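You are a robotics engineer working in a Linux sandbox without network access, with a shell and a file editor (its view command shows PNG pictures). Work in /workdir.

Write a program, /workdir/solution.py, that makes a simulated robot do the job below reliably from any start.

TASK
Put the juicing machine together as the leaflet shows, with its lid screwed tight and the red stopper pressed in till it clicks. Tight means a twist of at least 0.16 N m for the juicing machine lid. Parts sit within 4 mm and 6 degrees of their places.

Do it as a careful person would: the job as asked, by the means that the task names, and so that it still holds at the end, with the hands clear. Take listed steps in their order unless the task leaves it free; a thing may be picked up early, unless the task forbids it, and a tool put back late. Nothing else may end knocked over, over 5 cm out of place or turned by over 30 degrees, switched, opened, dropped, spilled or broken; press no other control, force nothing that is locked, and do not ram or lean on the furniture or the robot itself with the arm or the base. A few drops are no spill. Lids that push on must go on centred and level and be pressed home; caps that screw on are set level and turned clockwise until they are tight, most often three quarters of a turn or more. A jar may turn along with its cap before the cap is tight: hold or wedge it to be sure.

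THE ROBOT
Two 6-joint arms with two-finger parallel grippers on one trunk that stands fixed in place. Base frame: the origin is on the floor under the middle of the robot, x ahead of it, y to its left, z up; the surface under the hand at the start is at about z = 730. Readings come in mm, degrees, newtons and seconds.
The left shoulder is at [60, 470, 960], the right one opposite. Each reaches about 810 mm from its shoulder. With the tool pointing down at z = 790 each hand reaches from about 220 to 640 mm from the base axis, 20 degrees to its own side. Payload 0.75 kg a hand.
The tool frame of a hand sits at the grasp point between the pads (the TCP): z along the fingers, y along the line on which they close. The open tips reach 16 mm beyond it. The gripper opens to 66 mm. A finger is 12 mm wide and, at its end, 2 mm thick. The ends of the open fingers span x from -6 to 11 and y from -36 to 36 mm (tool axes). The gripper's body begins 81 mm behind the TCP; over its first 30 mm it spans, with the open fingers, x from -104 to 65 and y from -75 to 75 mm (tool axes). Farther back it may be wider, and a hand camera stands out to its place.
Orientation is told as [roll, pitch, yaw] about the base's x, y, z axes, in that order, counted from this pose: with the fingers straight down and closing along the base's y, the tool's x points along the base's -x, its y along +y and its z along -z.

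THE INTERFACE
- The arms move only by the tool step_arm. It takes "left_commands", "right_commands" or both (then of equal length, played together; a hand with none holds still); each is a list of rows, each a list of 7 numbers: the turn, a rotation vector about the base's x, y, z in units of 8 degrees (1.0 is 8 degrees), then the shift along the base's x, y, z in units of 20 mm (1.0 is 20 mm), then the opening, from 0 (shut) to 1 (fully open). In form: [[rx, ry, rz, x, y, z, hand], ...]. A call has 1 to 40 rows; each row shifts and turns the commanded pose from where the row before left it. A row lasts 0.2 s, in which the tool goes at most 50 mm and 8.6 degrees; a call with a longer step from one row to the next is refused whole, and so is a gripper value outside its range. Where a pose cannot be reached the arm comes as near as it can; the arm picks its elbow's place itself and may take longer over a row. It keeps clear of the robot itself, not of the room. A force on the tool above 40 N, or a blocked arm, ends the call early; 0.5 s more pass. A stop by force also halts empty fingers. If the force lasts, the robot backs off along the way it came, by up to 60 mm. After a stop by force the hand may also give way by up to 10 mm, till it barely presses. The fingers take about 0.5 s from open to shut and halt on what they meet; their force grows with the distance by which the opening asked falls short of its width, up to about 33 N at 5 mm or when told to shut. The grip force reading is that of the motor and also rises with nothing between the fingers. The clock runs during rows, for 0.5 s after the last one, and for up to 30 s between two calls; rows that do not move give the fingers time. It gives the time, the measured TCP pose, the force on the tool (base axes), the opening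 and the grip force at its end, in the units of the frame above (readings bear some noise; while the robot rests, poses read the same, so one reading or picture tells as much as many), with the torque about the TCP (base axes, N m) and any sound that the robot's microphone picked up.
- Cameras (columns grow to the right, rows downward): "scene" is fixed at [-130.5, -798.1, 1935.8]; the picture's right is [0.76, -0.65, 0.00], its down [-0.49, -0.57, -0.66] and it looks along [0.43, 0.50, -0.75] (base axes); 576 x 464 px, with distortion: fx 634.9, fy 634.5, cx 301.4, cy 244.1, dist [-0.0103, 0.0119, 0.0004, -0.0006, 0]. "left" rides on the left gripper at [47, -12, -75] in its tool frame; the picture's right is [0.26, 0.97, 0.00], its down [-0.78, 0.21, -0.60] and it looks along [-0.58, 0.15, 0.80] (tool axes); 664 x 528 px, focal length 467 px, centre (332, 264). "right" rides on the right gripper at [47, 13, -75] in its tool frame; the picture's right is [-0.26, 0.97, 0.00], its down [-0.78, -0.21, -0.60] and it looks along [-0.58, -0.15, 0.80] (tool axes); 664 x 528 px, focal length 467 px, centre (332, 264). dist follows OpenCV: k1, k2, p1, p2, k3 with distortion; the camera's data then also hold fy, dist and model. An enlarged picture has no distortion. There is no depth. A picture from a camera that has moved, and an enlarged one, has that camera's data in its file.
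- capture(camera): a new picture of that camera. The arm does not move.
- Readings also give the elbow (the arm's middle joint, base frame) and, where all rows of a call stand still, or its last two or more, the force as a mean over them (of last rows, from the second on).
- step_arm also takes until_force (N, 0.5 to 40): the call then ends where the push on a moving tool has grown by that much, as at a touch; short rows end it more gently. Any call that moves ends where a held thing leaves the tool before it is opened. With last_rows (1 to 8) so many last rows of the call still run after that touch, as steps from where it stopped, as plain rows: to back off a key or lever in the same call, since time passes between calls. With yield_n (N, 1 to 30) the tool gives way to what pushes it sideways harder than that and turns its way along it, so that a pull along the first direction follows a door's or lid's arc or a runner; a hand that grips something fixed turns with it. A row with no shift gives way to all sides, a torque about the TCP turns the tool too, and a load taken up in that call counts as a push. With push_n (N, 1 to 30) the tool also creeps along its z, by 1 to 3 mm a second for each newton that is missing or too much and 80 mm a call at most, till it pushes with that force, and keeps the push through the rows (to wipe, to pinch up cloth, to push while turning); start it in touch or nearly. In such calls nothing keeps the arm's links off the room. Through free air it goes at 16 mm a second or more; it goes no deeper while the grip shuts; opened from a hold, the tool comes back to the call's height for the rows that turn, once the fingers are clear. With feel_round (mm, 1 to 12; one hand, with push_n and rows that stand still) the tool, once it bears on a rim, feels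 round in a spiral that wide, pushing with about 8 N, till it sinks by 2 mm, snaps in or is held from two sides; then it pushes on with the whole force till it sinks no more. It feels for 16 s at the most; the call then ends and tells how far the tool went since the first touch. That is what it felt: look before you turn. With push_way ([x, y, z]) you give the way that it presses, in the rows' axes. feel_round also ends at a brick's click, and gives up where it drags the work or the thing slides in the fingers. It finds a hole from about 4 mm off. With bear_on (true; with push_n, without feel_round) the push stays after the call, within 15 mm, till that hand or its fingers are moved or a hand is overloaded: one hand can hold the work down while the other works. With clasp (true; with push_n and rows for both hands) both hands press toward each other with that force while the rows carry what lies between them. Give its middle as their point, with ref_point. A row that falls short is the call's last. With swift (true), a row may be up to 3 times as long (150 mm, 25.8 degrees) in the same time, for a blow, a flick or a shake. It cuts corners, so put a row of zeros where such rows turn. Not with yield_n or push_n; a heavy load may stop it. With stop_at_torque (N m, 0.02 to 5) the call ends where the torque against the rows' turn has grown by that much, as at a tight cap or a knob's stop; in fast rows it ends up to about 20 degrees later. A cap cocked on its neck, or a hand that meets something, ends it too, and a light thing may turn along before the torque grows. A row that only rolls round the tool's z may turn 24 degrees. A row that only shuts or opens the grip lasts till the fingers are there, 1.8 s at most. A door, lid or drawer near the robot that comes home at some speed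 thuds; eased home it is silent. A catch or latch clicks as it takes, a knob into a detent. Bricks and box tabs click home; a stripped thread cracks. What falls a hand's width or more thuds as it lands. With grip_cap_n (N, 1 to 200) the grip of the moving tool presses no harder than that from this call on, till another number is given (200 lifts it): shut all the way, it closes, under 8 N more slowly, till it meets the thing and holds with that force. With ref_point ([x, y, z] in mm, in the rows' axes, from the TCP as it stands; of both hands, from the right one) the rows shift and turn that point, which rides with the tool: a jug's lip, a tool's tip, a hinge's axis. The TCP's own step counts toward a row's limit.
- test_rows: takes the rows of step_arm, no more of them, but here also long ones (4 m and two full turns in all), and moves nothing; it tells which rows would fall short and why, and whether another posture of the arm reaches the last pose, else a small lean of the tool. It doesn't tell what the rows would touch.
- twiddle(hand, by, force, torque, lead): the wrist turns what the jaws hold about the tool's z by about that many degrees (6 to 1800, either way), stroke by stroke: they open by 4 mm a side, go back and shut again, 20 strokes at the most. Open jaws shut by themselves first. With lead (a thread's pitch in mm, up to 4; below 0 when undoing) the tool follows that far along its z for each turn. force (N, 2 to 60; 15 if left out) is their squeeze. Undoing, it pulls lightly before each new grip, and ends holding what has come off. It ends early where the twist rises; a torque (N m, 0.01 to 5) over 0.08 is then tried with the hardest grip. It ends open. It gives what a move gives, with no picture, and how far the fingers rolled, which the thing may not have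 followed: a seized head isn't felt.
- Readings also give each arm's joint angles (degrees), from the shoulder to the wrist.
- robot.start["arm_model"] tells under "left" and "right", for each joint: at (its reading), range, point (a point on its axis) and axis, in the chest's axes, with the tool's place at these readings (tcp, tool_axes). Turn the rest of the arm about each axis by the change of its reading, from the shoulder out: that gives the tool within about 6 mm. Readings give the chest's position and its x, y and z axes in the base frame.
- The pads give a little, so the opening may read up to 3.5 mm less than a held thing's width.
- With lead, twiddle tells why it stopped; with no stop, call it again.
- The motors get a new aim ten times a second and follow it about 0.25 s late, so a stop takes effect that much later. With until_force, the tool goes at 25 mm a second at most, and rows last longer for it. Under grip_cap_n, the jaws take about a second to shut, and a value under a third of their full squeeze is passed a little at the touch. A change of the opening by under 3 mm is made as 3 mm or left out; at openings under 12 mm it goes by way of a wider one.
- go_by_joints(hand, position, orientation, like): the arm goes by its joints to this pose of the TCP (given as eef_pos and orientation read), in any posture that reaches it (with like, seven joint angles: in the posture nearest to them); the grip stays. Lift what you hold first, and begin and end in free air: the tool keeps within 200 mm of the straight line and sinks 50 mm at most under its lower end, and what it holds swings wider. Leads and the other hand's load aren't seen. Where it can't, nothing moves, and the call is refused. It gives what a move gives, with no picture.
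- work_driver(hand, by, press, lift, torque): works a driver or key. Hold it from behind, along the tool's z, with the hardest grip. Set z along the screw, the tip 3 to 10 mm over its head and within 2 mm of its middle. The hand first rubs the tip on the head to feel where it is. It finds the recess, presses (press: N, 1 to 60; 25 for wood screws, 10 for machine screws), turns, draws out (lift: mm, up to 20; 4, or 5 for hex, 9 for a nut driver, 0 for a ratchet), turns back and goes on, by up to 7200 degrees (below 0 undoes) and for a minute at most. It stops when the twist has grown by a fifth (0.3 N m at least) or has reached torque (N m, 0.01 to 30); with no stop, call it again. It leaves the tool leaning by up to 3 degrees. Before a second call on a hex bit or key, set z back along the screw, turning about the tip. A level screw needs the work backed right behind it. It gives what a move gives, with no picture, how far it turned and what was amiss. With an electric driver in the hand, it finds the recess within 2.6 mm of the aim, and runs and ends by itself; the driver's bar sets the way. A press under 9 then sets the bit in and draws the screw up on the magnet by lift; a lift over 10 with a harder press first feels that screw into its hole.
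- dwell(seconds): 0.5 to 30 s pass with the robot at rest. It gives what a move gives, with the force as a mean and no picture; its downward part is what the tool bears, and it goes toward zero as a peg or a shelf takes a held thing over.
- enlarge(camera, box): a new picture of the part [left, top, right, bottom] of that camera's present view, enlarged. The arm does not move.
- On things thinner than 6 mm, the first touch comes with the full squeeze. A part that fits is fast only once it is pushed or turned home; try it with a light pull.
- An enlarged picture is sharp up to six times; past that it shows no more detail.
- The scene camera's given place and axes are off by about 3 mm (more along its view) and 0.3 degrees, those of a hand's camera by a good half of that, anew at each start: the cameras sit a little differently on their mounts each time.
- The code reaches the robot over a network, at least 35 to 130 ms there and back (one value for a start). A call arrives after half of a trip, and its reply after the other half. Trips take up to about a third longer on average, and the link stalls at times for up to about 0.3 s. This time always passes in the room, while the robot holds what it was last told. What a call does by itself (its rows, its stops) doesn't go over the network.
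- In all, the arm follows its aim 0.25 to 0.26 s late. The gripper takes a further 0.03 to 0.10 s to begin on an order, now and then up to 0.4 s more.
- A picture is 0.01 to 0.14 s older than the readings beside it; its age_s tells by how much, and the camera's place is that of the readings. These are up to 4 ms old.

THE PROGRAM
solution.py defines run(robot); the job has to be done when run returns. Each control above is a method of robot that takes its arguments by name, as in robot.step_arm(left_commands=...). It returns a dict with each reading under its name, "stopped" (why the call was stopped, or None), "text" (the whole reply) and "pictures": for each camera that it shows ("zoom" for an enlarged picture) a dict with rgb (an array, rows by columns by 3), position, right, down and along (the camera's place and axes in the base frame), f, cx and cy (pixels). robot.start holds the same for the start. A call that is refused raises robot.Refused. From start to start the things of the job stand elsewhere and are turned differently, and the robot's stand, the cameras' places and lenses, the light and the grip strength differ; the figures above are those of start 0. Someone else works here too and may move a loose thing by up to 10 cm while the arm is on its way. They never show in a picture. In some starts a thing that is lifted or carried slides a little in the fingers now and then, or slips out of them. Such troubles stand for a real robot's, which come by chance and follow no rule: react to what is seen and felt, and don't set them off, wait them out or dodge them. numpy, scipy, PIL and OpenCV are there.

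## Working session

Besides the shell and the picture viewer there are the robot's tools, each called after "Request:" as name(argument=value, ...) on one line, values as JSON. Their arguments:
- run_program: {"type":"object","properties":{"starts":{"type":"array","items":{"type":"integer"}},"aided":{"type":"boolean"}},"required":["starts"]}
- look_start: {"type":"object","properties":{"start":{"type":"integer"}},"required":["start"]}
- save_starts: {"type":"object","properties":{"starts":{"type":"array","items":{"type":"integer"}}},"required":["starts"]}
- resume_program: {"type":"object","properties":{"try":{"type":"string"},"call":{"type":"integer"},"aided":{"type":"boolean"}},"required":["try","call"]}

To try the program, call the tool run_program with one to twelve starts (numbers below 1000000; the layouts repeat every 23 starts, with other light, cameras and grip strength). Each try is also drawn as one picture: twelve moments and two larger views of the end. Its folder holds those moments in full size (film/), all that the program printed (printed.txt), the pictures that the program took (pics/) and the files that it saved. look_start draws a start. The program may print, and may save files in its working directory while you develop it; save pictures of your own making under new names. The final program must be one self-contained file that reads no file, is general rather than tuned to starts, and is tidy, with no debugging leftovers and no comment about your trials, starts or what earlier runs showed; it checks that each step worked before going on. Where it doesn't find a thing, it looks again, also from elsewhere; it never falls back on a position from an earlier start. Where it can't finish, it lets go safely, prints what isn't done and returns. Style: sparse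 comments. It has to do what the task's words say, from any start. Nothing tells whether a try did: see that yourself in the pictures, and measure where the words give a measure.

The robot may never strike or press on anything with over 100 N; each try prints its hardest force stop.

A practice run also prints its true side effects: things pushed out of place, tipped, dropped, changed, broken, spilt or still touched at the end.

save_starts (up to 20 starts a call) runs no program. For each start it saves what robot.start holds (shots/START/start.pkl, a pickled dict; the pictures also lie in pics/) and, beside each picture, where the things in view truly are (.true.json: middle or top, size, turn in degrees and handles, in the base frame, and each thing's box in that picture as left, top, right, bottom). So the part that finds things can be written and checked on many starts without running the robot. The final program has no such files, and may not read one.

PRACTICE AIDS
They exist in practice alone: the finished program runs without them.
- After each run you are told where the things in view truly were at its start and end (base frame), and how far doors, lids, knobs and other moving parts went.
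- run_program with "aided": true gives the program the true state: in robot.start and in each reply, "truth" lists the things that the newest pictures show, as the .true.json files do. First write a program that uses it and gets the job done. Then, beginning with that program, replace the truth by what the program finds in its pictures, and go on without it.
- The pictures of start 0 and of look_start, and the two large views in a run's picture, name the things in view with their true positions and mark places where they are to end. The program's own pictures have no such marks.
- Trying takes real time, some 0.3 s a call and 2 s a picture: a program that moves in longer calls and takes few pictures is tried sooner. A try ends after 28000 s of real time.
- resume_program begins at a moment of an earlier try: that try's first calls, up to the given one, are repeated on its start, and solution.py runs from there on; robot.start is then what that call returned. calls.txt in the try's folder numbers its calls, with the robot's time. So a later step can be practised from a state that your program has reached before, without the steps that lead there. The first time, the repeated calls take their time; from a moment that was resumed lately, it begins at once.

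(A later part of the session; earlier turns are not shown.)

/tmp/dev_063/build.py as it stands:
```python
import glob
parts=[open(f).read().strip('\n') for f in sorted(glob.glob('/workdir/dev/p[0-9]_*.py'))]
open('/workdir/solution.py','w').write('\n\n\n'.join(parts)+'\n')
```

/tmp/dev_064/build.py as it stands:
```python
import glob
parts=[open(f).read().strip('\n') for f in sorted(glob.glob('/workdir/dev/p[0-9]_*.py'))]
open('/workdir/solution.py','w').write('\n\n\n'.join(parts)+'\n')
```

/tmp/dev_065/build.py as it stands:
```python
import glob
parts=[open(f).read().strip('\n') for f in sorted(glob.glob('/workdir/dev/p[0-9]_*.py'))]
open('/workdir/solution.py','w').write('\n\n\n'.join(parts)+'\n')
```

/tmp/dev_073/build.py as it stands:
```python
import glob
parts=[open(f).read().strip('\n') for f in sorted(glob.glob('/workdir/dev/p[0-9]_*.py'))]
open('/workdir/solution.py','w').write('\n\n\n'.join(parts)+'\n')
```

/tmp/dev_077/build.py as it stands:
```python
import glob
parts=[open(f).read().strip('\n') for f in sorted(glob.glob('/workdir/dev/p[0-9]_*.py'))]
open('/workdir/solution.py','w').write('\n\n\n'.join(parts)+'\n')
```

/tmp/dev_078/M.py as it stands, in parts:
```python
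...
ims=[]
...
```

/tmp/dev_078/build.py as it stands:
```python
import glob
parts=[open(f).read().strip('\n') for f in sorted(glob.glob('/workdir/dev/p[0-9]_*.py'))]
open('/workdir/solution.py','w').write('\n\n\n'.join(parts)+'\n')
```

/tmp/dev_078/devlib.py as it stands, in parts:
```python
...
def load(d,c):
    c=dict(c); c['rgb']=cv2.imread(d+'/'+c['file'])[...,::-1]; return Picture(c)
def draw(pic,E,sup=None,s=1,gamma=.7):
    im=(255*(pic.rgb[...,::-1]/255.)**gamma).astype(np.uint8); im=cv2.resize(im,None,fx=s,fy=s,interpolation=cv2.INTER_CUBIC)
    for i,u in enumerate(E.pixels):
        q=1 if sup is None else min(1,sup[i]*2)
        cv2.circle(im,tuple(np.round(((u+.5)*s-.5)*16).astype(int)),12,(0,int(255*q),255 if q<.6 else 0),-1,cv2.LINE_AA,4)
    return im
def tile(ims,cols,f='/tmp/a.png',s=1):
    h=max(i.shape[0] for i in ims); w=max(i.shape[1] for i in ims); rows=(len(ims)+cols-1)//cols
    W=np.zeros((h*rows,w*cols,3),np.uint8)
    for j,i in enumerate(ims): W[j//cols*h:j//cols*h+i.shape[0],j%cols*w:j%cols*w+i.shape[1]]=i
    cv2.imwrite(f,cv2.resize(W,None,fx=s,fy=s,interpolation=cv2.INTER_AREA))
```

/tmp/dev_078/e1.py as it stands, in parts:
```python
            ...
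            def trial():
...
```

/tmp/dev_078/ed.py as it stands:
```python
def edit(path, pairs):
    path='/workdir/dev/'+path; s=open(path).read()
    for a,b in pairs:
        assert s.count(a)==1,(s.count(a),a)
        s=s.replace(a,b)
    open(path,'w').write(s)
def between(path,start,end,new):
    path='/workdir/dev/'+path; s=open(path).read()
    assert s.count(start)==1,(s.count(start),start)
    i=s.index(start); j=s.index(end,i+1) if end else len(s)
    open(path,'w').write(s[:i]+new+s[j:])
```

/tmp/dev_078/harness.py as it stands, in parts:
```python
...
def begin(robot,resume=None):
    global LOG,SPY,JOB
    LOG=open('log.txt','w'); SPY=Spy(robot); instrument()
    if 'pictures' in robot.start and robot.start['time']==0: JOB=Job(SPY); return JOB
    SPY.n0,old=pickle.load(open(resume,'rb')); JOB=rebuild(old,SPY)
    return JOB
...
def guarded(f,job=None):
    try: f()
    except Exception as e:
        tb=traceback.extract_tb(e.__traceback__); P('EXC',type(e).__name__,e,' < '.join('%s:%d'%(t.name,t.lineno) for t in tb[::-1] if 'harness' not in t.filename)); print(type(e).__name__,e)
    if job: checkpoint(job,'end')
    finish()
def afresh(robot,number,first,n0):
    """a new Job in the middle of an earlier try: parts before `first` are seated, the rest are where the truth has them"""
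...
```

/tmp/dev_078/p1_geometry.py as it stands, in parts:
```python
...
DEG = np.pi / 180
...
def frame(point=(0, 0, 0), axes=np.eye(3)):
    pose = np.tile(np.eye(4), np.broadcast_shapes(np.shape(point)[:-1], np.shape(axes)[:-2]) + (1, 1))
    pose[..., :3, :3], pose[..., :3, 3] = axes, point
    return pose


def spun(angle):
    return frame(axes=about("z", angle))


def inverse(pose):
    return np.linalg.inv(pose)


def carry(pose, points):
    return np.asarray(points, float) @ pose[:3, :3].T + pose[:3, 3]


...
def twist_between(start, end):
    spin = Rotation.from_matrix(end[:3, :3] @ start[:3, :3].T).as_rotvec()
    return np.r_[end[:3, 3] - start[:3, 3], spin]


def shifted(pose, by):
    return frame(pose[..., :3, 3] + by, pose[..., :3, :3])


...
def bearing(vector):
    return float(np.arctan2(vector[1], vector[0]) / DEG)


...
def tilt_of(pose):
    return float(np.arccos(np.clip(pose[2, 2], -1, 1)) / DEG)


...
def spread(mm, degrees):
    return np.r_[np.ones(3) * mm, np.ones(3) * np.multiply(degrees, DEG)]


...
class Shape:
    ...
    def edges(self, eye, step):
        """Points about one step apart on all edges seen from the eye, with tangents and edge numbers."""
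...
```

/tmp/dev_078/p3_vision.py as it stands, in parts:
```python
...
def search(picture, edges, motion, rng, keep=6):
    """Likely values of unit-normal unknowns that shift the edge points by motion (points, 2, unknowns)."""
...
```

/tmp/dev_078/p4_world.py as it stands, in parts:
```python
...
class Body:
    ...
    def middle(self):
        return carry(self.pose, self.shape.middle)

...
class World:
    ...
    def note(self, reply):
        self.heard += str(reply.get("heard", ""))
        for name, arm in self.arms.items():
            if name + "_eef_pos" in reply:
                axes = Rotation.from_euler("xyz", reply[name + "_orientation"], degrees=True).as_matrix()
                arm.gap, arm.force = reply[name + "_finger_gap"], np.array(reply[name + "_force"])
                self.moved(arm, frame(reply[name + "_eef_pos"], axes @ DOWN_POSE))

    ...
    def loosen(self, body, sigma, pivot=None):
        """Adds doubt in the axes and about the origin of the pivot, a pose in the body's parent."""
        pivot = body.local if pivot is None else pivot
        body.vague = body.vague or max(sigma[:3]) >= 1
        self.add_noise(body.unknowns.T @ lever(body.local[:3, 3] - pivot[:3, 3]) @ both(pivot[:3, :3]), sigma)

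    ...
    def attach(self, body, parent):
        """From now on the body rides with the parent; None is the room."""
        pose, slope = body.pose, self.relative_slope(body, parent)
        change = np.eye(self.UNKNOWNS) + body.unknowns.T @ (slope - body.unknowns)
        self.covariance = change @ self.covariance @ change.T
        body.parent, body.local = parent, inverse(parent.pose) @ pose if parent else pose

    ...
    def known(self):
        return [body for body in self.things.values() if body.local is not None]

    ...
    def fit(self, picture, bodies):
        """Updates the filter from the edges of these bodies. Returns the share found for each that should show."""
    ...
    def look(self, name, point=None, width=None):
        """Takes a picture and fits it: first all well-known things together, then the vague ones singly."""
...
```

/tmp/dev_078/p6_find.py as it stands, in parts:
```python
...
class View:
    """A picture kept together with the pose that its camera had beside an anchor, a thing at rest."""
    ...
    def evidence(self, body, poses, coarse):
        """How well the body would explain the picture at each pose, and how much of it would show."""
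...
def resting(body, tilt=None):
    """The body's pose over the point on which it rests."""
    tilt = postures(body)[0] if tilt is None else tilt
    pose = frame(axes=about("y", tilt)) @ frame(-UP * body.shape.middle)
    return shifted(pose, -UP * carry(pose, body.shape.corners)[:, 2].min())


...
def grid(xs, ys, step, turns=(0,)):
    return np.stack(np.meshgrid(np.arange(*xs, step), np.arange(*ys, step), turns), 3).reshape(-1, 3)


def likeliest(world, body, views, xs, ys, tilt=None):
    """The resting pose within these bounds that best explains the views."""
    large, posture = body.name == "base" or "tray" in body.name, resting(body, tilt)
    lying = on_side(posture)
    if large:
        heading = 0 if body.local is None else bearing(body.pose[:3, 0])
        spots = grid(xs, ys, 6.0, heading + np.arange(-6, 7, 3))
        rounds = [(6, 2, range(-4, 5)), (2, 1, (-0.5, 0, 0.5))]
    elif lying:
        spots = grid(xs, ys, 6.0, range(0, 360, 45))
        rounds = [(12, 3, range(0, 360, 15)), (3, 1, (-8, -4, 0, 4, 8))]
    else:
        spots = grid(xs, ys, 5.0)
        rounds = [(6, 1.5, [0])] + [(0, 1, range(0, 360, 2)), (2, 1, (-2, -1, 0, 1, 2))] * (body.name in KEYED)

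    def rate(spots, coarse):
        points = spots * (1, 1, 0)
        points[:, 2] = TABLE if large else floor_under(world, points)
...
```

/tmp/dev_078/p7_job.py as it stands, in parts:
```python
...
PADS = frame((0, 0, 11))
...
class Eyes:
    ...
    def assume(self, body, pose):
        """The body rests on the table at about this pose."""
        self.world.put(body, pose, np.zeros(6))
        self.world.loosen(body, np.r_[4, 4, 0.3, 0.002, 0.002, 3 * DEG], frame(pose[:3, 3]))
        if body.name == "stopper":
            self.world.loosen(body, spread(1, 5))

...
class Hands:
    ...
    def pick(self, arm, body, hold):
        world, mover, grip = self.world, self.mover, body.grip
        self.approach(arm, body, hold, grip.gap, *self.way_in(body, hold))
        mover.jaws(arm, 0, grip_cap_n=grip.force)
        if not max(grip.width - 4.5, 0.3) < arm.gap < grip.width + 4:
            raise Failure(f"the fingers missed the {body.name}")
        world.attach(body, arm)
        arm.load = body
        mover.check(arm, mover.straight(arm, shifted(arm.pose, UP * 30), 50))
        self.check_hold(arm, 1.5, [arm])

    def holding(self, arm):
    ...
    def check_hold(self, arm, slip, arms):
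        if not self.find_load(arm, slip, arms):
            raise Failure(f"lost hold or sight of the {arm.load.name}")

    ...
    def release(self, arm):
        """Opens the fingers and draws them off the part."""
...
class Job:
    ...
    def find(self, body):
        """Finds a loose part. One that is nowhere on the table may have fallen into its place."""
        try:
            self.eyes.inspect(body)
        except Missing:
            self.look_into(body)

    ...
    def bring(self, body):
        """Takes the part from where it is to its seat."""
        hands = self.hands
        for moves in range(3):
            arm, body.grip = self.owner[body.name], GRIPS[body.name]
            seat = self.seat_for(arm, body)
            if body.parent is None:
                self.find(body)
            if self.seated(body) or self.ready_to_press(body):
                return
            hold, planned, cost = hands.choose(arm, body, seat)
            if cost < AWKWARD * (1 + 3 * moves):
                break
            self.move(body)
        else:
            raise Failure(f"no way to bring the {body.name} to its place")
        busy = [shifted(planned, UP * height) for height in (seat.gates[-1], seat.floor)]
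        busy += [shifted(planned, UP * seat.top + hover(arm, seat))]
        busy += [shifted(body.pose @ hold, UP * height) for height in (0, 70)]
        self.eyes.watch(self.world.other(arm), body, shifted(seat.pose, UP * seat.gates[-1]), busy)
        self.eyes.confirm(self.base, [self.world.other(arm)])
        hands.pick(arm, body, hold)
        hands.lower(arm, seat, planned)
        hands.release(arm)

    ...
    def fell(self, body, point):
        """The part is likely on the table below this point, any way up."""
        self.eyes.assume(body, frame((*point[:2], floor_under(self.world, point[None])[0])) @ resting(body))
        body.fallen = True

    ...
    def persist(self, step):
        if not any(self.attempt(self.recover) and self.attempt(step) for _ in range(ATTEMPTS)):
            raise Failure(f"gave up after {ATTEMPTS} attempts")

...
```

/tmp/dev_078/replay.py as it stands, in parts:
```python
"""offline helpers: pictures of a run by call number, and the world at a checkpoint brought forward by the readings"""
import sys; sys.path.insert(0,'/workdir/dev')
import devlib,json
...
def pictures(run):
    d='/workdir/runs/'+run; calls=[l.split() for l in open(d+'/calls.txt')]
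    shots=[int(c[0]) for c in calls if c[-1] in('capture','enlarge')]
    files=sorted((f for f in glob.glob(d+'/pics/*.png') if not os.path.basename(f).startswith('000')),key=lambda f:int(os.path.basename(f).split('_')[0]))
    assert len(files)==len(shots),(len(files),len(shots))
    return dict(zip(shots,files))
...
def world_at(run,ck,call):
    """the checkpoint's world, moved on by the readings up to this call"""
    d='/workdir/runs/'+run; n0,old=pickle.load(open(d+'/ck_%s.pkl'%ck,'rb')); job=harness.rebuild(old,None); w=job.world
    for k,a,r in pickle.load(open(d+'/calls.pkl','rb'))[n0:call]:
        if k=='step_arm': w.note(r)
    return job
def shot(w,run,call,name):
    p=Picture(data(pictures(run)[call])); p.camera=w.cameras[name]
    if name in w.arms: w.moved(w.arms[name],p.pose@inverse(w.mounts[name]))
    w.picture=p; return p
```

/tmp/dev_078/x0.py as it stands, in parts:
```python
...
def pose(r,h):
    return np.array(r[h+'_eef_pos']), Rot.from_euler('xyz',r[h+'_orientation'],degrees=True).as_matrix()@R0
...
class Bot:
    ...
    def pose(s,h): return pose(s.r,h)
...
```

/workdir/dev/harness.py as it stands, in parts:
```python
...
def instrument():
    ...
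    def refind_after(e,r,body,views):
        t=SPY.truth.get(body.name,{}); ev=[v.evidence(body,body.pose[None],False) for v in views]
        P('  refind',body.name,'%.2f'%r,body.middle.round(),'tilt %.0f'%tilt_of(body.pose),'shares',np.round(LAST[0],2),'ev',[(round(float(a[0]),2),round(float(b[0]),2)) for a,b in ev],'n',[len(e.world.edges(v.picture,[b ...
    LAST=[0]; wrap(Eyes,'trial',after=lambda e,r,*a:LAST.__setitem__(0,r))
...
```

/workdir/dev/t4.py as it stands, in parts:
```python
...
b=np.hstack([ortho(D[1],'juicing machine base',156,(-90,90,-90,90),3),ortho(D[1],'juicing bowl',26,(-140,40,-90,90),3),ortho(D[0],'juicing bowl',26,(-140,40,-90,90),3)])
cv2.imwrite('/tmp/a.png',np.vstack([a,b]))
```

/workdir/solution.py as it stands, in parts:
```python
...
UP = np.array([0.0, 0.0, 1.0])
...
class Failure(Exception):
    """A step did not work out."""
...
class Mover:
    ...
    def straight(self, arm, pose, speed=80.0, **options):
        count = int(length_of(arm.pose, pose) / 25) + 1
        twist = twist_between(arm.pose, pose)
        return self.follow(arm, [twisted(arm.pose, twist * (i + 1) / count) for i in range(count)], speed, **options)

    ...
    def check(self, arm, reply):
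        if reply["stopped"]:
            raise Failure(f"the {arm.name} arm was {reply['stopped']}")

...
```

View /workdir/runs/078_start227/film.png

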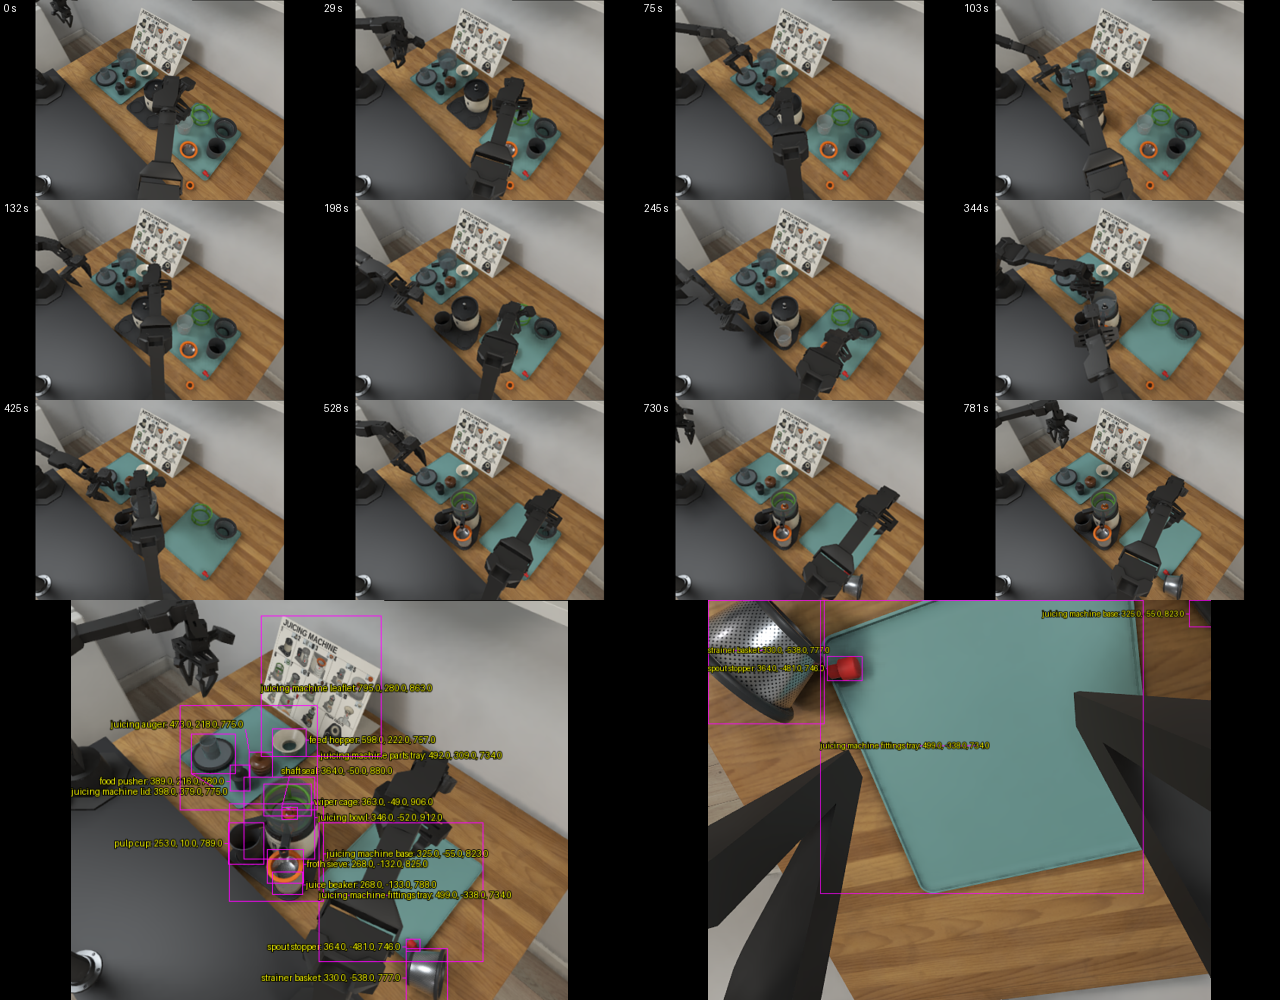

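```bash
cd /workdir; awk '$1>=515 && $1<=561' runs/078_start227/log.txt | cut -c1-170 | tail -22; cat dev/M.py; python3 - <<'EOF'
import cv2,sys
sys.path.insert(0,'/workdir/dev')
from replay import *
P=pictures('078_start227'); ims=[]
for c in (492,497,500,559,560,562,563):
    if c in P: print(c,P[c].split('/')[-1]); im=cv2.imread(P[c]); cv2.putText(im,str(c),(10,30),0,1,(0,255,255),2); ims.append(im)
tile(ims,4,'/tmp/a.png',0.6)
EOF
```

```text
 534 #486     look scene strai:74 right:71
 534 #486   free strainer 0.74 in base [ 191.  -385.2] z 5.7 | true in base [ 193.2 -386. ] z [ 5. 79.] tilt 0 yaw -5
 536 #487    jaws 27 -> 27.0 0.1
 538 #489    reach right [-1.1  0.2 -0.3] [ 0.2  0.3 -0.1]
 538 #490     look right strai:66 right:85
 538 #491     look scene strai:75 right:77
 538 #491   free strainer 0.75 in base [ 191.  -385.2] z 5.7 | true in base [ 193.2 -386. ] z [ 5. 79.] tilt 0 yaw -5
 542 #493    reach right [-0. -1.  1.] [ 0. -0.  0.]
 543 #494    jaws 0 -> 11.1 32.5
 545 #496     look right right:86 strai:56
 545 #497     look scene strai:13 right:80
 545 #497   held strainer 0.56 in base [ 192.2 -382.4] z 45.0 F [-0.2  0.7 -2.3] | true in base [ 179.7 -389.4] z [ -9. 115.] tilt 21 yaw -3
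 545 #497  LOWER right
 560 #500     look right base:14 cup:23 sieve:69 bowl:28 cage:45 left:60 right:8 strai?0
 560 #501     look left base:40 beake:49 cup:44 sieve:64 bowl:48 seal:4 cage:11 stopp:3 right:26 strai?0
 560 #502     look scene base:40 bowl:54 seal:50 cage:24 hoppe:78 left:46 strai?0
 560 #502   held strainer 0.00 in base [  0.1 -12.4] z 268.2 off 12.0 z 123.0 tilt 1.6 F [ 0.4 -1.5 13.8] | true in base [-47.7  31.5] z [180. 360.] tilt 73 yaw -58
 560 #503     look right base:16 cup:24 sieve:66 bowl:26 cage:44 left:60 right:14 strai?12
 560 #504     look left base:40 beake:49 cup:46 sieve:64 bowl:50 seal:2 cage:11 stopp:5 right:25 strai?0
 560 #505     look scene base:41 bowl:55 seal:50 cage:22 hoppe:80 left:47 strai?0
 560 #505   held strainer 0.12 in base [-4.9 -6.8] z 253.0 off 8.0 z 107.8 tilt 15.8 F [ 0.4 -1.5 13.8] | true in base [-47.7  31.5] z [180. 360.] tilt 73 yaw -58
 560 #505 SAY setback: lost hold or sight of the strainer check_hold:352 < lower:390 < bring:729 < install:798 < next_part:858 < attempt:847
"""M.py out dir:pattern[:k[:back]] ... : montage of the last look before the k-th log line that matches"""
import sys,re,cv2,numpy as np
ims=[]
for spec in sys.argv[1:]:
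    d,pat,*rest=spec.split(':'); k=int(rest[0]) if rest else 0; back=int(rest[1]) if len(rest)>1 else 1; looks=[]; hits=[]
    for l in open('/workdir/runs/%s/log.txt'%d):
        if ' look ' in l: looks.append(int(l.split()[1][1:]))
        if re.search(pat,l): hits.append(looks[-back])
    ims.append(cv2.resize(cv2.imread('/workdir/runs/%s/o%04d.jpg'%(d,hits[k])),(560,445)))
while len(ims)%3 and len(ims)>3: ims.append(0*ims[0])
cv2.imwrite('/tmp/m.png',np.vstack([np.hstack(ims[i:i+3]) for i in range(0,len(ims),3)]))
497 539_zoom.png
500 543_right.png
559 604_right.png
560 605_zoom.png
562 608_right.png
563 609_zoom.png
```

View /tmp/a.png

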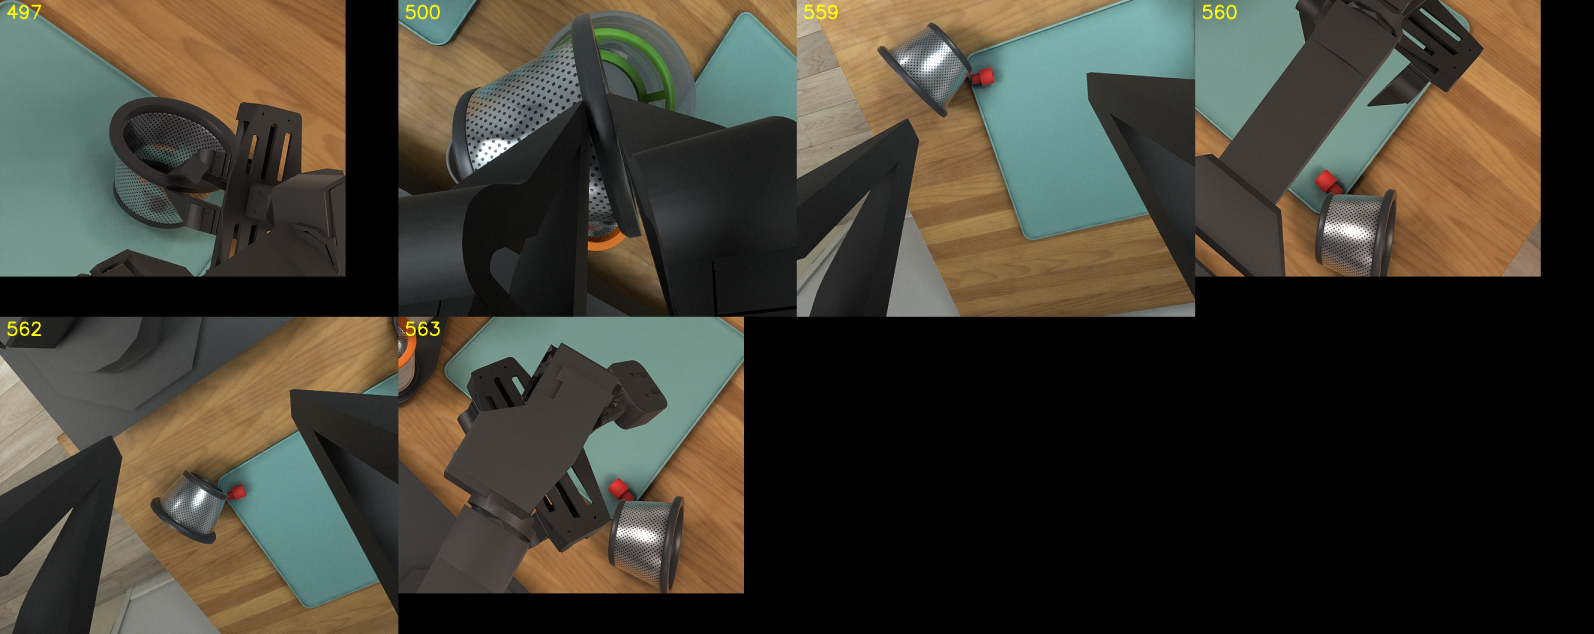

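```bash
cd /workdir; sed -n '/^class Picture/,/^class Edges/p' dev/p3_vision.py; cat > /tmp/t.py <<'EOF'
import sys; sys.path.insert(0,'/workdir/dev')
from replay import *
run='078_start227'; ims=[]
for c,centre in ((559,(437,-480)),(562,(257,-480))):
    job=world_at(run,'cage',c-1); w=job.world; b=w.things['strainer']; job.eyes.assume(b,frame((*centre,730))@resting(b)); b.fallen=True
    views=[]
    for k,n in ((c,'right'),(c+1,'scene')):
        p=shot(w,run,k,n); w.fit(p,[x for x in w.known() if x is not b and not x.vague]); views.append(View(w,p,w.cameras[n]))
    bounds=np.array(centre)[:,None]+(-130,130)
    best=likeliest(w,b,views,*bounds,73); print('found',carry(best,b.shape.middle).round(),[v.evidence(b,best[None],False) for v in views])
    near=likeliest(w,b,views,(310,350),(-560,-520),73); print('near',carry(near,b.shape.middle).round(),bearing(near[:3,2]),[v.evidence(b,near[None],False) for v in views],[v.evidence(b,near[None],True) for v in views])
    for d in (0,10,20): q=frame(near[:3,3]*(1,1,0))@spun(0)@frame(-near[:3,3]*(1,1,0))@near; m=carry(near,b.shape.middle); q=shifted(spun(d)@shifted(near,-m),m); print(d,[v.evidence(b,q[None],True)[0] for v in views])
    print('shares',job.eyes.trial(b,views,near,True),b.middle)
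    for v in views: ims.append(draw(v.picture,w.edges(v.picture,[b])[0]))
tile(ims,4,'/tmp/a.png',0.6)
EOF
python3 /tmp/t.py; python3 dev/M.py "078_start227:#502 +held:0:3" "078_start227:#502 +held:0:2" "078_start227:#502 +held:0:1"
```

```text
class Picture:
    """A picture with its edge maps. Its pose has x to the right, y down and z along the view."""
    BINS = 8

    def __init__(self, data):
        self.f, self.centre = float(data["f"]), np.array([data["cx"], data["cy"]]) - 0.5
        axes = np.stack([data["right"], data["down"], data["along"]], 1)
        self.pose = frame(data["position"], Rotation.from_matrix(axes).as_matrix())
        self.rgb = np.ascontiguousarray(data["rgb"][..., :3])
        if data.get("dist") is not None:
            lens = np.array([[self.f, 0, self.centre[0]], [0, data.get("fy", self.f), self.centre[1]], [0, 0, 1]])
            plain = np.array([[self.f, 0, self.centre[0]], [0, self.f, self.centre[1]], [0, 0, 1]])
            self.rgb = cv2.undistort(self.rgb, lens, np.array(data["dist"], float), None, plain)
        self.size = np.array(self.rgb.shape[1::-1])
        level = cv2.GaussianBlur(np.log(self.rgb.astype(np.float32) + 25), (0, 0), 1.0)
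        gx, gy = (cv2.Sobel(level, -1, i, 1 - i, scale=1 / 8) for i in (1, 0))
        self.tensor = np.dstack([(gx * gx).sum(2), (gx * gy).sum(2), (gy * gy).sum(2)])
        self.grain = max(float(np.sqrt(np.median(self.tensor[..., 0] + self.tensor[..., 2]))), 0.004)
        self.ridges, self.maps = None, {}

    def project(self, pose, points):
        local = (points - pose[:3, 3]) @ pose[:3, :3]
        depth = np.maximum(local[..., 2], 1e-3)
        return self.centre + self.f * local[..., :2] / depth[..., None], local[..., 2]

    def rays(self, pose, pixels):
        flat = (np.asarray(pixels, float) - self.centre) / self.f
        return np.concatenate([flat, np.ones(flat.shape[:-1] + (1,))], -1) @ pose[:3, :3].T

    def inside(self, pixels, border=4):
        return ((pixels > border) & (pixels < self.size - 1 - border)).all(-1)

    def quality(self, strength):
        over = np.maximum(strength - 1.2 * self.grain, 0)
        return over / (over + 2.0 * self.grain)

    def crossings(self, pixels, normals, reach):
        """Offsets and qualities of the edges that cross each normal."""
        offsets = np.arange(-reach - 1, reach + 1.1, 1.0)
        along = normals[:, ::-1] * (1, -1)
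        tensor = 0
        for slide in (-1.5, 0, 1.5):
            at = ((pixels + slide * along)[:, None] + offsets[:, None] * normals[:, None]).astype(np.float32)
            tensor = tensor + cv2.remap(self.tensor, at[..., 0], at[..., 1], cv2.INTER_LINEAR) / 3
        nx, ny = normals[:, :1], normals[:, 1:]
        across = tensor[..., 0] * nx * nx + 2 * tensor[..., 1] * nx * ny + tensor[..., 2] * ny * ny
        strength = np.sqrt(np.maximum(across - 4 * (tensor[..., 0] + tensor[..., 2] - across), 0))
        before, here, after = strength[:, :-2], strength[:, 1:-1], strength[:, 2:]
        peak = (here >= before) & (here > after)
        fine = (after - before) / np.maximum(4 * here - 2 * before - 2 * after, 1e-9)
        quality = self.quality(here) * peak
        best = np.argsort(-quality, axis=1)[:, :4]
        return np.take_along_axis(offsets[1:-1] + fine * peak, best, 1), np.take_along_axis(quality, best, 1)

    def edge_map(self, blur):
        """For each direction, how near each pixel is to an edge; texture counts for little."""
        if self.ridges is None:
            xx, xy, yy = np.moveaxis(self.tensor, 2, 0)
            angle = 0.5 * np.arctan2(2 * xy, xx - yy)
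            strength = np.sqrt(np.hypot(xx - yy, 2 * xy))
            rows, columns = np.indices(strength.shape, np.float32)
            dx, dy = np.cos(angle), np.sin(angle)
            thin = np.ones(strength.shape, bool)
            for way in (-1, 1):
                thin &= strength >= cv2.remap(strength, columns + way * dx, rows + way * dy, cv2.INTER_LINEAR)
            weight, place = self.quality(strength) * thin, angle / np.pi * self.BINS
            half = self.BINS / 2
            apart = (abs((place - k + half) % self.BINS - half) for k in range(self.BINS))
            self.ridges = [np.uint8(255 * weight * np.clip(1.6 - 1.2 * bins, 0, 1)) for bins in apart]
        if blur not in self.maps:
            maps = np.array([cv2.GaussianBlur(np.float32(ridge), (0, 0), blur) for ridge in self.ridges])
            maps = np.minimum(maps * np.float32(blur * 2.5 / 255), 1)
            maps -= maps.mean(0)
            maps[:, [0, -1]] = maps[:, :, [0, -1]] = 0
            self.maps[blur] = np.int8(np.round(127 * maps))
        return self.maps[blur]

    def match(self, pixels, normals, blur):
        """Edge evidence at the pixels (any leading axes) for edges with these normals."""
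        maps = self.edge_map(blur)
        bins = np.round(np.arctan2(normals[..., 1], normals[..., 0]) / np.pi * self.BINS).astype(np.int32) % self.BINS
        x = np.clip(pixels[..., 0] + 0.5, 0, self.size[0] - 1).astype(np.int32)
        y = np.clip(pixels[..., 1] + 0.5, 0, self.size[1] - 1).astype(np.int32)
        return maps.ravel()[(bins * self.size[1] + y) * self.size[0] + x] / np.float32(127)


class Edges:
found [ 413. -615.  778.] [(array([0.04]), array([0.59])), (array([0.08]), array([0.92]))]
near [ 331. -535.  778.] -64.00000000000001 [(array([0.39]), array([1.])), (array([0.29]), array([0.75]))] [(array([0.53]), array([1.])), (array([0.66]), array([0.72]))]
0 [array([0.53]), array([0.66])]
10 [array([0.29]), array([0.66])]
20 [array([0.09]), array([0.27])]
shares [np.float64(0.5147464725412582), np.float64(0.5750054057002552)] [ 330.63 -534.78  776.58]
found [ 220. -488.  778.] [(array([0.09]), array([1.])), (array([0.07]), array([0.32]))]
near [ 330. -535.  778.] -64.00000000000001 [(array([0.44]), array([1.])), (array([0.38]), array([0.92]))] [(array([0.64]), array([1.])), (array([0.78]), array([0.92]))]
0 [array([0.64]), array([0.78])]
10 [array([0.35]), array([0.74])]
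20 [array([0.11]), array([0.33])]
shares [np.float64(0.5039109571026537), np.float64(0.5775653681525506)] [ 329.87 -534.7   778.34]
```

View /tmp/m.png

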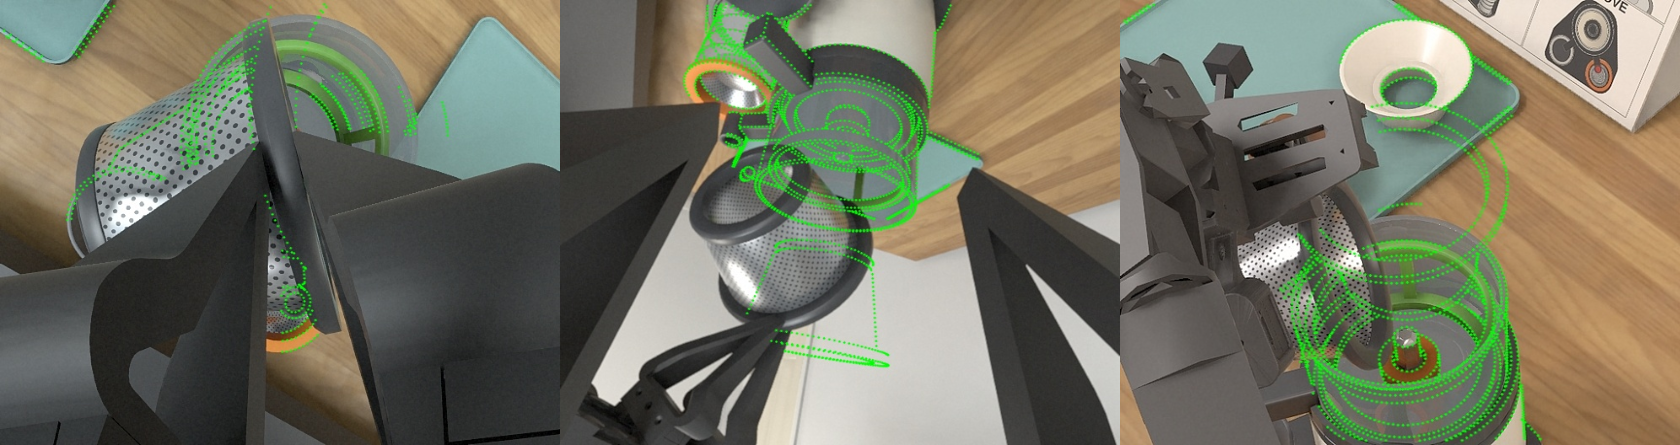

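```bash
cd /workdir; cat > dev/T.py <<'EOF'
"""turns of parts in the grip, from aided logs"""
import re,glob,sys,collections
stat=collections.defaultdict(list)
for d in sorted(glob.glob('/workdir/runs/0[5-9]*_start*')):
    if d.split('/')[-1][:3] in ('066','067','068','069','070','071','072','073','074','075','076'): continue
    try: L=open(d+'/log.txt').read().split('\n')
    except: continue
    for i,l in enumerate(L):
        m=re.search(r' PICK (\w+) (\w+)',l)
        if not m: continue
        n=m[2]; t0=None; seq=[]; end='?'
        for k in L[i+1:i+260]:
            f=re.search(r'(free|held) %s .*true in base .* tilt (\d+) yaw'%n,k)
            if f and f[1]=='free': t0=int(f[2])
            if f and f[1]=='held': seq.append(int(f[2]))
            if 'SAY' in k: end=k.split('setback: ')[-1][:60]; break
            if 'RELEASE' in k: end='ok'; break
        if seq and t0 is not None and t0<5:
            stat[n].append(seq[0])
            if seq[0]>7 or (len(seq)>1 and max(seq[1:])>12): print(d.split('/')[-1],l.split()[1],n,seq[:6],end)
import numpy as np
for n,v in stat.items(): print(n,len(v),np.percentile(v,[50,90,99]).round(),end='; ')
EOF
python3 dev/T.py
```

```text
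078_start227 #483 strainer [21, 73, 73] lost hold or sight of the strainer check_hold:352 < lower:39
cup 68 [1. 2. 3.]; beaker 67 [1. 1. 1.]; sieve 69 [4. 5. 6.]; bowl 65 [2. 2. 3.]; seal 106 [0. 0. 1.]; cage 64 [1. 1. 2.]; strainer 63 [ 1.  2. 10.]; auger 61 [1. 1. 2.]; lid 64 [0. 1. 1.]; hopper 61 [2. 3. 4.]; pusher 61 [1. 1. 1.]; 
```

```bash
cd /workdir; cat > /tmp/t.py <<'EOF'
import sys; sys.path.insert(0,'/workdir/dev')
from replay import *
run='078_start227'; d='/workdir/runs/'+run; calls=pickle.load(open(d+'/calls.pkl','rb'))
job=world_at(run,'cage',484); w=job.world; b=w.things['strainer']; arm=w.arms['right']; job.eyes.assume(b,frame((601,-410,735))); b.vague=True
def play(a,z):
    for c in range(a,z+1):
        k,args,r=calls[c-1]
        if k=='step_arm': w.note(r)
        else:
            n=args['camera']; w.shoot=lambda *x:shot(w,run,c,n); f=w.look(n); print(c,n,'%.2f'%f.get(b,-1),b.middle.round(),'tilt %.0f'%tilt_of(b.pose),b.pose[:3,2])
play(485,494); w.attach(b,arm); taken=b.local; play(495,495); w.loosen(b,spread(1.5,3),PADS); play(496,496)
ims=[draw(w.picture,w.edges(w.picture,[b])[0])]; play(497,497); ims.append(draw(w.picture,w.edges(w.picture,[b])[0]))
print('turned',tilt_of(inverse(taken)@b.local),twist_between(taken,b.local)[3:]/DEG,carry(b.local@inverse(taken),(0,0,11)))
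tile(ims+[cv2.imread(d+'/o0496.jpg')],3,'/tmp/a.png',0.7)
EOF
python3 /tmp/t.py
```

```text
485 right 0.62 [ 602. -406.  772.] tilt 0 [0. 0. 1.]
486 scene 0.74 [ 601. -406.  772.] tilt 0 [0. 0. 1.]
490 right 0.66 [ 601. -406.  772.] tilt 0 [0. 0. 1.]
491 scene 0.75 [ 601. -406.  772.] tilt 0 [0. 0. 1.]
496 right 0.56 [ 602. -402.  811.] tilt 8 [-0.12 -0.08  0.99]
497 scene 0.13 [ 602. -402.  811.] tilt 8 [-0.12 -0.08  0.99]
turned 8.66648176974539 [-7.27  1.26 -4.94] [ 1.02  0.17 11.36]
```

View /tmp/a.png

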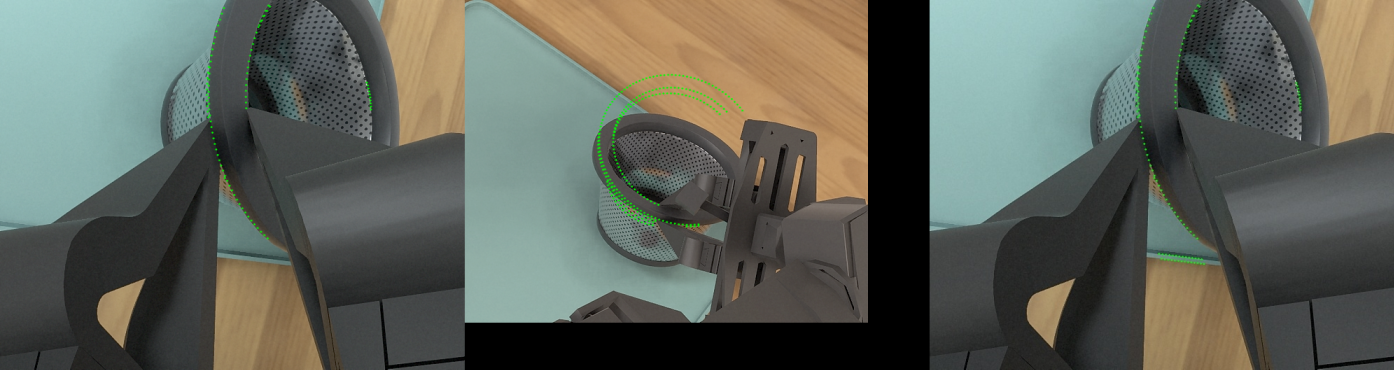

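```bash
cd /workdir; cat > /tmp/e.py <<'EOF'
import sys; sys.path.insert(0,'/workdir/dev')
from ed import *
edit('p6_find.py',[('spots = grid(xs, ys, 6.0, range(0, 360, 45))','spots = grid(xs, ys, 6.0, range(0, 360, 15 if body.shape.size > 40 else 45))')])
edit('p7_job.py',[
('''        arm.load = body
        mover.check(arm, mover.straight(arm, shifted(arm.pose, UP * 30), 50))
        self.check_hold(arm, 1.5, [arm])
''','''        arm.load, start, taken, stood = body, arm.pose, body.local, tilt_of(body.pose) < 5
        mover.check(arm, mover.straight(arm, shifted(start, UP * 30), 50))
        self.check_hold(arm, 1.5, [arm])
        if stood and tilt_of(inverse(taken) @ body.local) > 7.5:
            body.local = taken
            mover.straight(arm, start, 30)
            self.release(arm)
            raise Failure(f"the {body.name} swings in the fingers")
'''),
('''            if body.parent is None:
                self.find(body)''','''            if body.parent is None or body.vague:
                self.find(body)'''),
])
EOF
python3 /tmp/e.py; python3 dev/build.py; grep "CHECKPOINT cage" runs/078_start227/log.txt; cat > dev/r4.py <<'EOF'
"""practice only: goes on from a checkpoint, or from just after a part fell"""
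import sys; sys.path.insert(0,'/workdir/dev')
from harness import *
def run(robot):
    if robot.start['time']<540:
        job=begin(robot,'/workdir/runs/078_start227/ck_cage.pkl'); job.todo=job.todo[job.todo.index('strainer'):]
        return guarded(lambda:job.persist(job.next_part),job)
    job=afresh(robot,227,'strainer',509)
    def go():
        for _ in range(2):
            for n in ('scene','left','right'): job.world.look(n)
        job.fell(job.things['strainer'],job.arms['right'].place); job.persist(job.next_part)
    guarded(go,job)
EOF
cp dev/r4.py solution.py
```

```text
 521 #478 CHECKPOINT cage
```

Request:
save_starts(starts=[227])

```text
shots/227: start.pkl, pics/000_scene.true.json, pics/000_right.true.json, pics/000_left.true.json
```

Request:
resume_program(try="078_start227", call=478, aided=true)

```text
start 227: the program ran to its end; ended at 599 s after 64 calls; force stops 0; side effects: none; picture: runs/080_start227/film.png
truly, at the start (base frame, mm): juicing machine base middle [450.0, -9.0, 823.0], turned -89.0 degrees; pulp cup middle [477.0, -439.0, 782.0], turned -88.0 degrees; juice beaker middle [470.0, -239.0, 782.0], turned -88.0 degrees; froth sieve middle [389.0, -342.0, 750.0], turned -88.0 degrees; juicing bowl middle [564.0, 376.0, 777.0], turned -88.0 degrees; shaft seal middle [264.0, -459.0, 740.0], turned 168.0 degrees; wiper cage middle [596.0, -260.0, 766.0], turned -88.0 degrees; strainer basket middle [601.0, -410.0, 772.0], turned -88.0 degrees; juicing auger middle [473.0, 218.0, 775.0], turned -88.0 degrees; feed hopper middle [598.0, 222.0, 757.0], turned -88.0 degrees; food pusher middle [389.0, 216.0, 780.0], turned 0.0 degrees; juicing machine lid middle [398.0, 379.0, 775.0], turned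 -88.0 degrees; spout stopper middle [360.0, -481.0, 746.0], turned -96.0 degrees; juicing machine fittings tray middle [499.0, -338.0, 734.0], turned -88.0 degrees
truly, at the end (base frame, mm): juicing machine base middle [325.0, -55.0, 823.0], turned -83.0 degrees; pulp cup middle [253.0, 10.0, 789.0], turned -20.0 degrees; juice beaker middle [269.0, -133.0, 788.0], turned -138.0 degrees; froth sieve middle [269.0, -133.0, 825.0], turned 0.0 degrees; juicing bowl middle [346.0, -52.0, 912.0], turned -84.0 degrees; shaft seal middle [364.0, -50.0, 880.0], turned 144.0 degrees; wiper cage middle [363.0, -49.0, 906.0], turned -135.0 degrees; strainer basket middle [363.0, -51.0, 912.0], turned -20.0 degrees; juicing auger middle [473.0, 218.0, 775.0], turned -88.0 degrees; feed hopper middle [598.0, 222.0, 757.0], turned -88.0 degrees; food pusher middle [389.0, 216.0, 780.0], turned 0.0 degrees; juicing machine lid middle [398.0, 379.0, 775.0], turned -88.0 degrees; spout stopper middle [357.0, -481.0, 746.0], turned 174.0 degrees; juicing machine parts tray middle [492.0, 309.0, 734.0], turned -88.0 degrees
```

Request:
resume_program(try="078_start227", call=509, aided=true)

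```text
start 227: the program ran to its end; ended at 646 s after 68 calls; force stops 0; side effects: none; picture: runs/081_start227/film.png
truly, at the start (base frame, mm): juicing machine base middle [450.0, -9.0, 823.0], turned -89.0 degrees; pulp cup middle [477.0, -439.0, 782.0], turned -88.0 degrees; juice beaker middle [470.0, -239.0, 782.0], turned -88.0 degrees; froth sieve middle [389.0, -342.0, 750.0], turned -88.0 degrees; juicing bowl middle [564.0, 376.0, 777.0], turned -88.0 degrees; shaft seal middle [264.0, -459.0, 740.0], turned 168.0 degrees; wiper cage middle [596.0, -260.0, 766.0], turned -88.0 degrees; strainer basket middle [601.0, -410.0, 772.0], turned -88.0 degrees; juicing auger middle [473.0, 218.0, 775.0], turned -88.0 degrees; feed hopper middle [598.0, 222.0, 757.0], turned -88.0 degrees; food pusher middle [389.0, 216.0, 780.0], turned 0.0 degrees; juicing machine lid middle [398.0, 379.0, 775.0], turned -88.0 degrees; spout stopper middle [360.0, -481.0, 746.0], turned -96.0 degrees; juicing machine fittings tray middle [499.0, -338.0, 734.0], turned -88.0 degrees
truly, at the end (base frame, mm): juicing machine base middle [325.0, -55.0, 823.0], turned -83.0 degrees; pulp cup middle [253.0, 10.0, 789.0], turned -20.0 degrees; juice beaker middle [269.0, -133.0, 788.0], turned -138.0 degrees; froth sieve middle [269.0, -133.0, 825.0], turned 0.0 degrees; juicing bowl middle [346.0, -52.0, 912.0], turned -84.0 degrees; shaft seal middle [364.0, -50.0, 880.0], turned 144.0 degrees; wiper cage middle [363.0, -49.0, 906.0], turned -135.0 degrees; strainer basket middle [364.0, -51.0, 912.0], turned -84.0 degrees; juicing auger middle [473.0, 218.0, 775.0], turned -88.0 degrees; feed hopper middle [598.0, 222.0, 757.0], turned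 -88.0 degrees; food pusher middle [389.0, 216.0, 780.0], turned 0.0 degrees; juicing machine lid middle [398.0, 379.0, 775.0], turned -88.0 degrees; spout stopper middle [357.0, -481.0, 746.0], turned 174.0 degrees; juicing machine parts tray middle [492.0, 309.0, 734.0], turned -88.0 degrees
```

```bash
cd /workdir; python3 dev/build.py; for d in runs/079_start227 runs/080_start227; do echo == $d; grep -E "SAY|EXC|held|SPOT|TRUTH|PICK|RELEASE|refind|!!|cpu" $d/log.txt | cut -c1-170 | head -34; done
```

```text
== runs/079_start227
== runs/080_start227
 528 #481   refind strainer 1.00 [ 601. -406.  772.] tilt 0 shares [0.74] ev [(0.7, 1.0)] n [314] | true [601.0, -410.0, 772.0] 0
 530 #483  PICK right strainer
 542 #495   held strainer 0.28 in base [ 182.7 -381.7] z 22.1 F [ 1.4  0.5 -2.7] | true in base [ 179.  -386.3] z [ -8. 112.] tilt 19 yaw -2
 545 #496  RELEASE right
 549 #498 SAY setback: the strainer swings in the fingers pick:342 < bring:733 < install:803 < next_part:863 < attempt:852
 554 #501   refind strainer 1.00 [ 602. -408.  776.] tilt 0 shares [0.69] ev [(0.7, 1.0)] n [297] | true [599.0, -410.0, 772.0] 0
 554 #502  PICK right strainer
 571 #515   held strainer 0.71 in base [ 188.  -384.2] z 34.5 F [ 2.   0.9 -4. ] | true in base [ 191.3 -384.8] z [ 31. 106.] tilt 1 yaw -3
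 577 #519   held strainer 0.64 in base [-5.7 -8. ] z 250.8 off 8.3 z 105.8 tilt 0.9 F [1.6 6.6 0.5] | true in base [-3.2 -8.2] z [250. 326.] tilt 1 yaw 64
 584 #525   held strainer 0.64 in base [-1.3 -3. ] z 180.7 off 2.9 z 35.5 tilt 0.3 F [ 0.2 -0.5  0.2] | true in base [ 0.5 -2.6] z [180. 256.] tilt 0 yaw 64
 594 #537   held strainer 0.65 in base [-1.  -1.2] z 173.2 off 0.7 z 28.1 tilt 0.6 F [ 0.5  1.8 -2.2] | true in base [ 0.6 -1.7] z [172. 249.] tilt 1 yaw 63
 594 #537  RELEASE right
 599 #542   TRUTH strainer: true in base [ 0.7 -0.7] z [145. 219.] tilt 0 yaw 63;
 599 #542 cpu 9 mem 194grep: runs/079_start227/log.txt: No such file or directory
```

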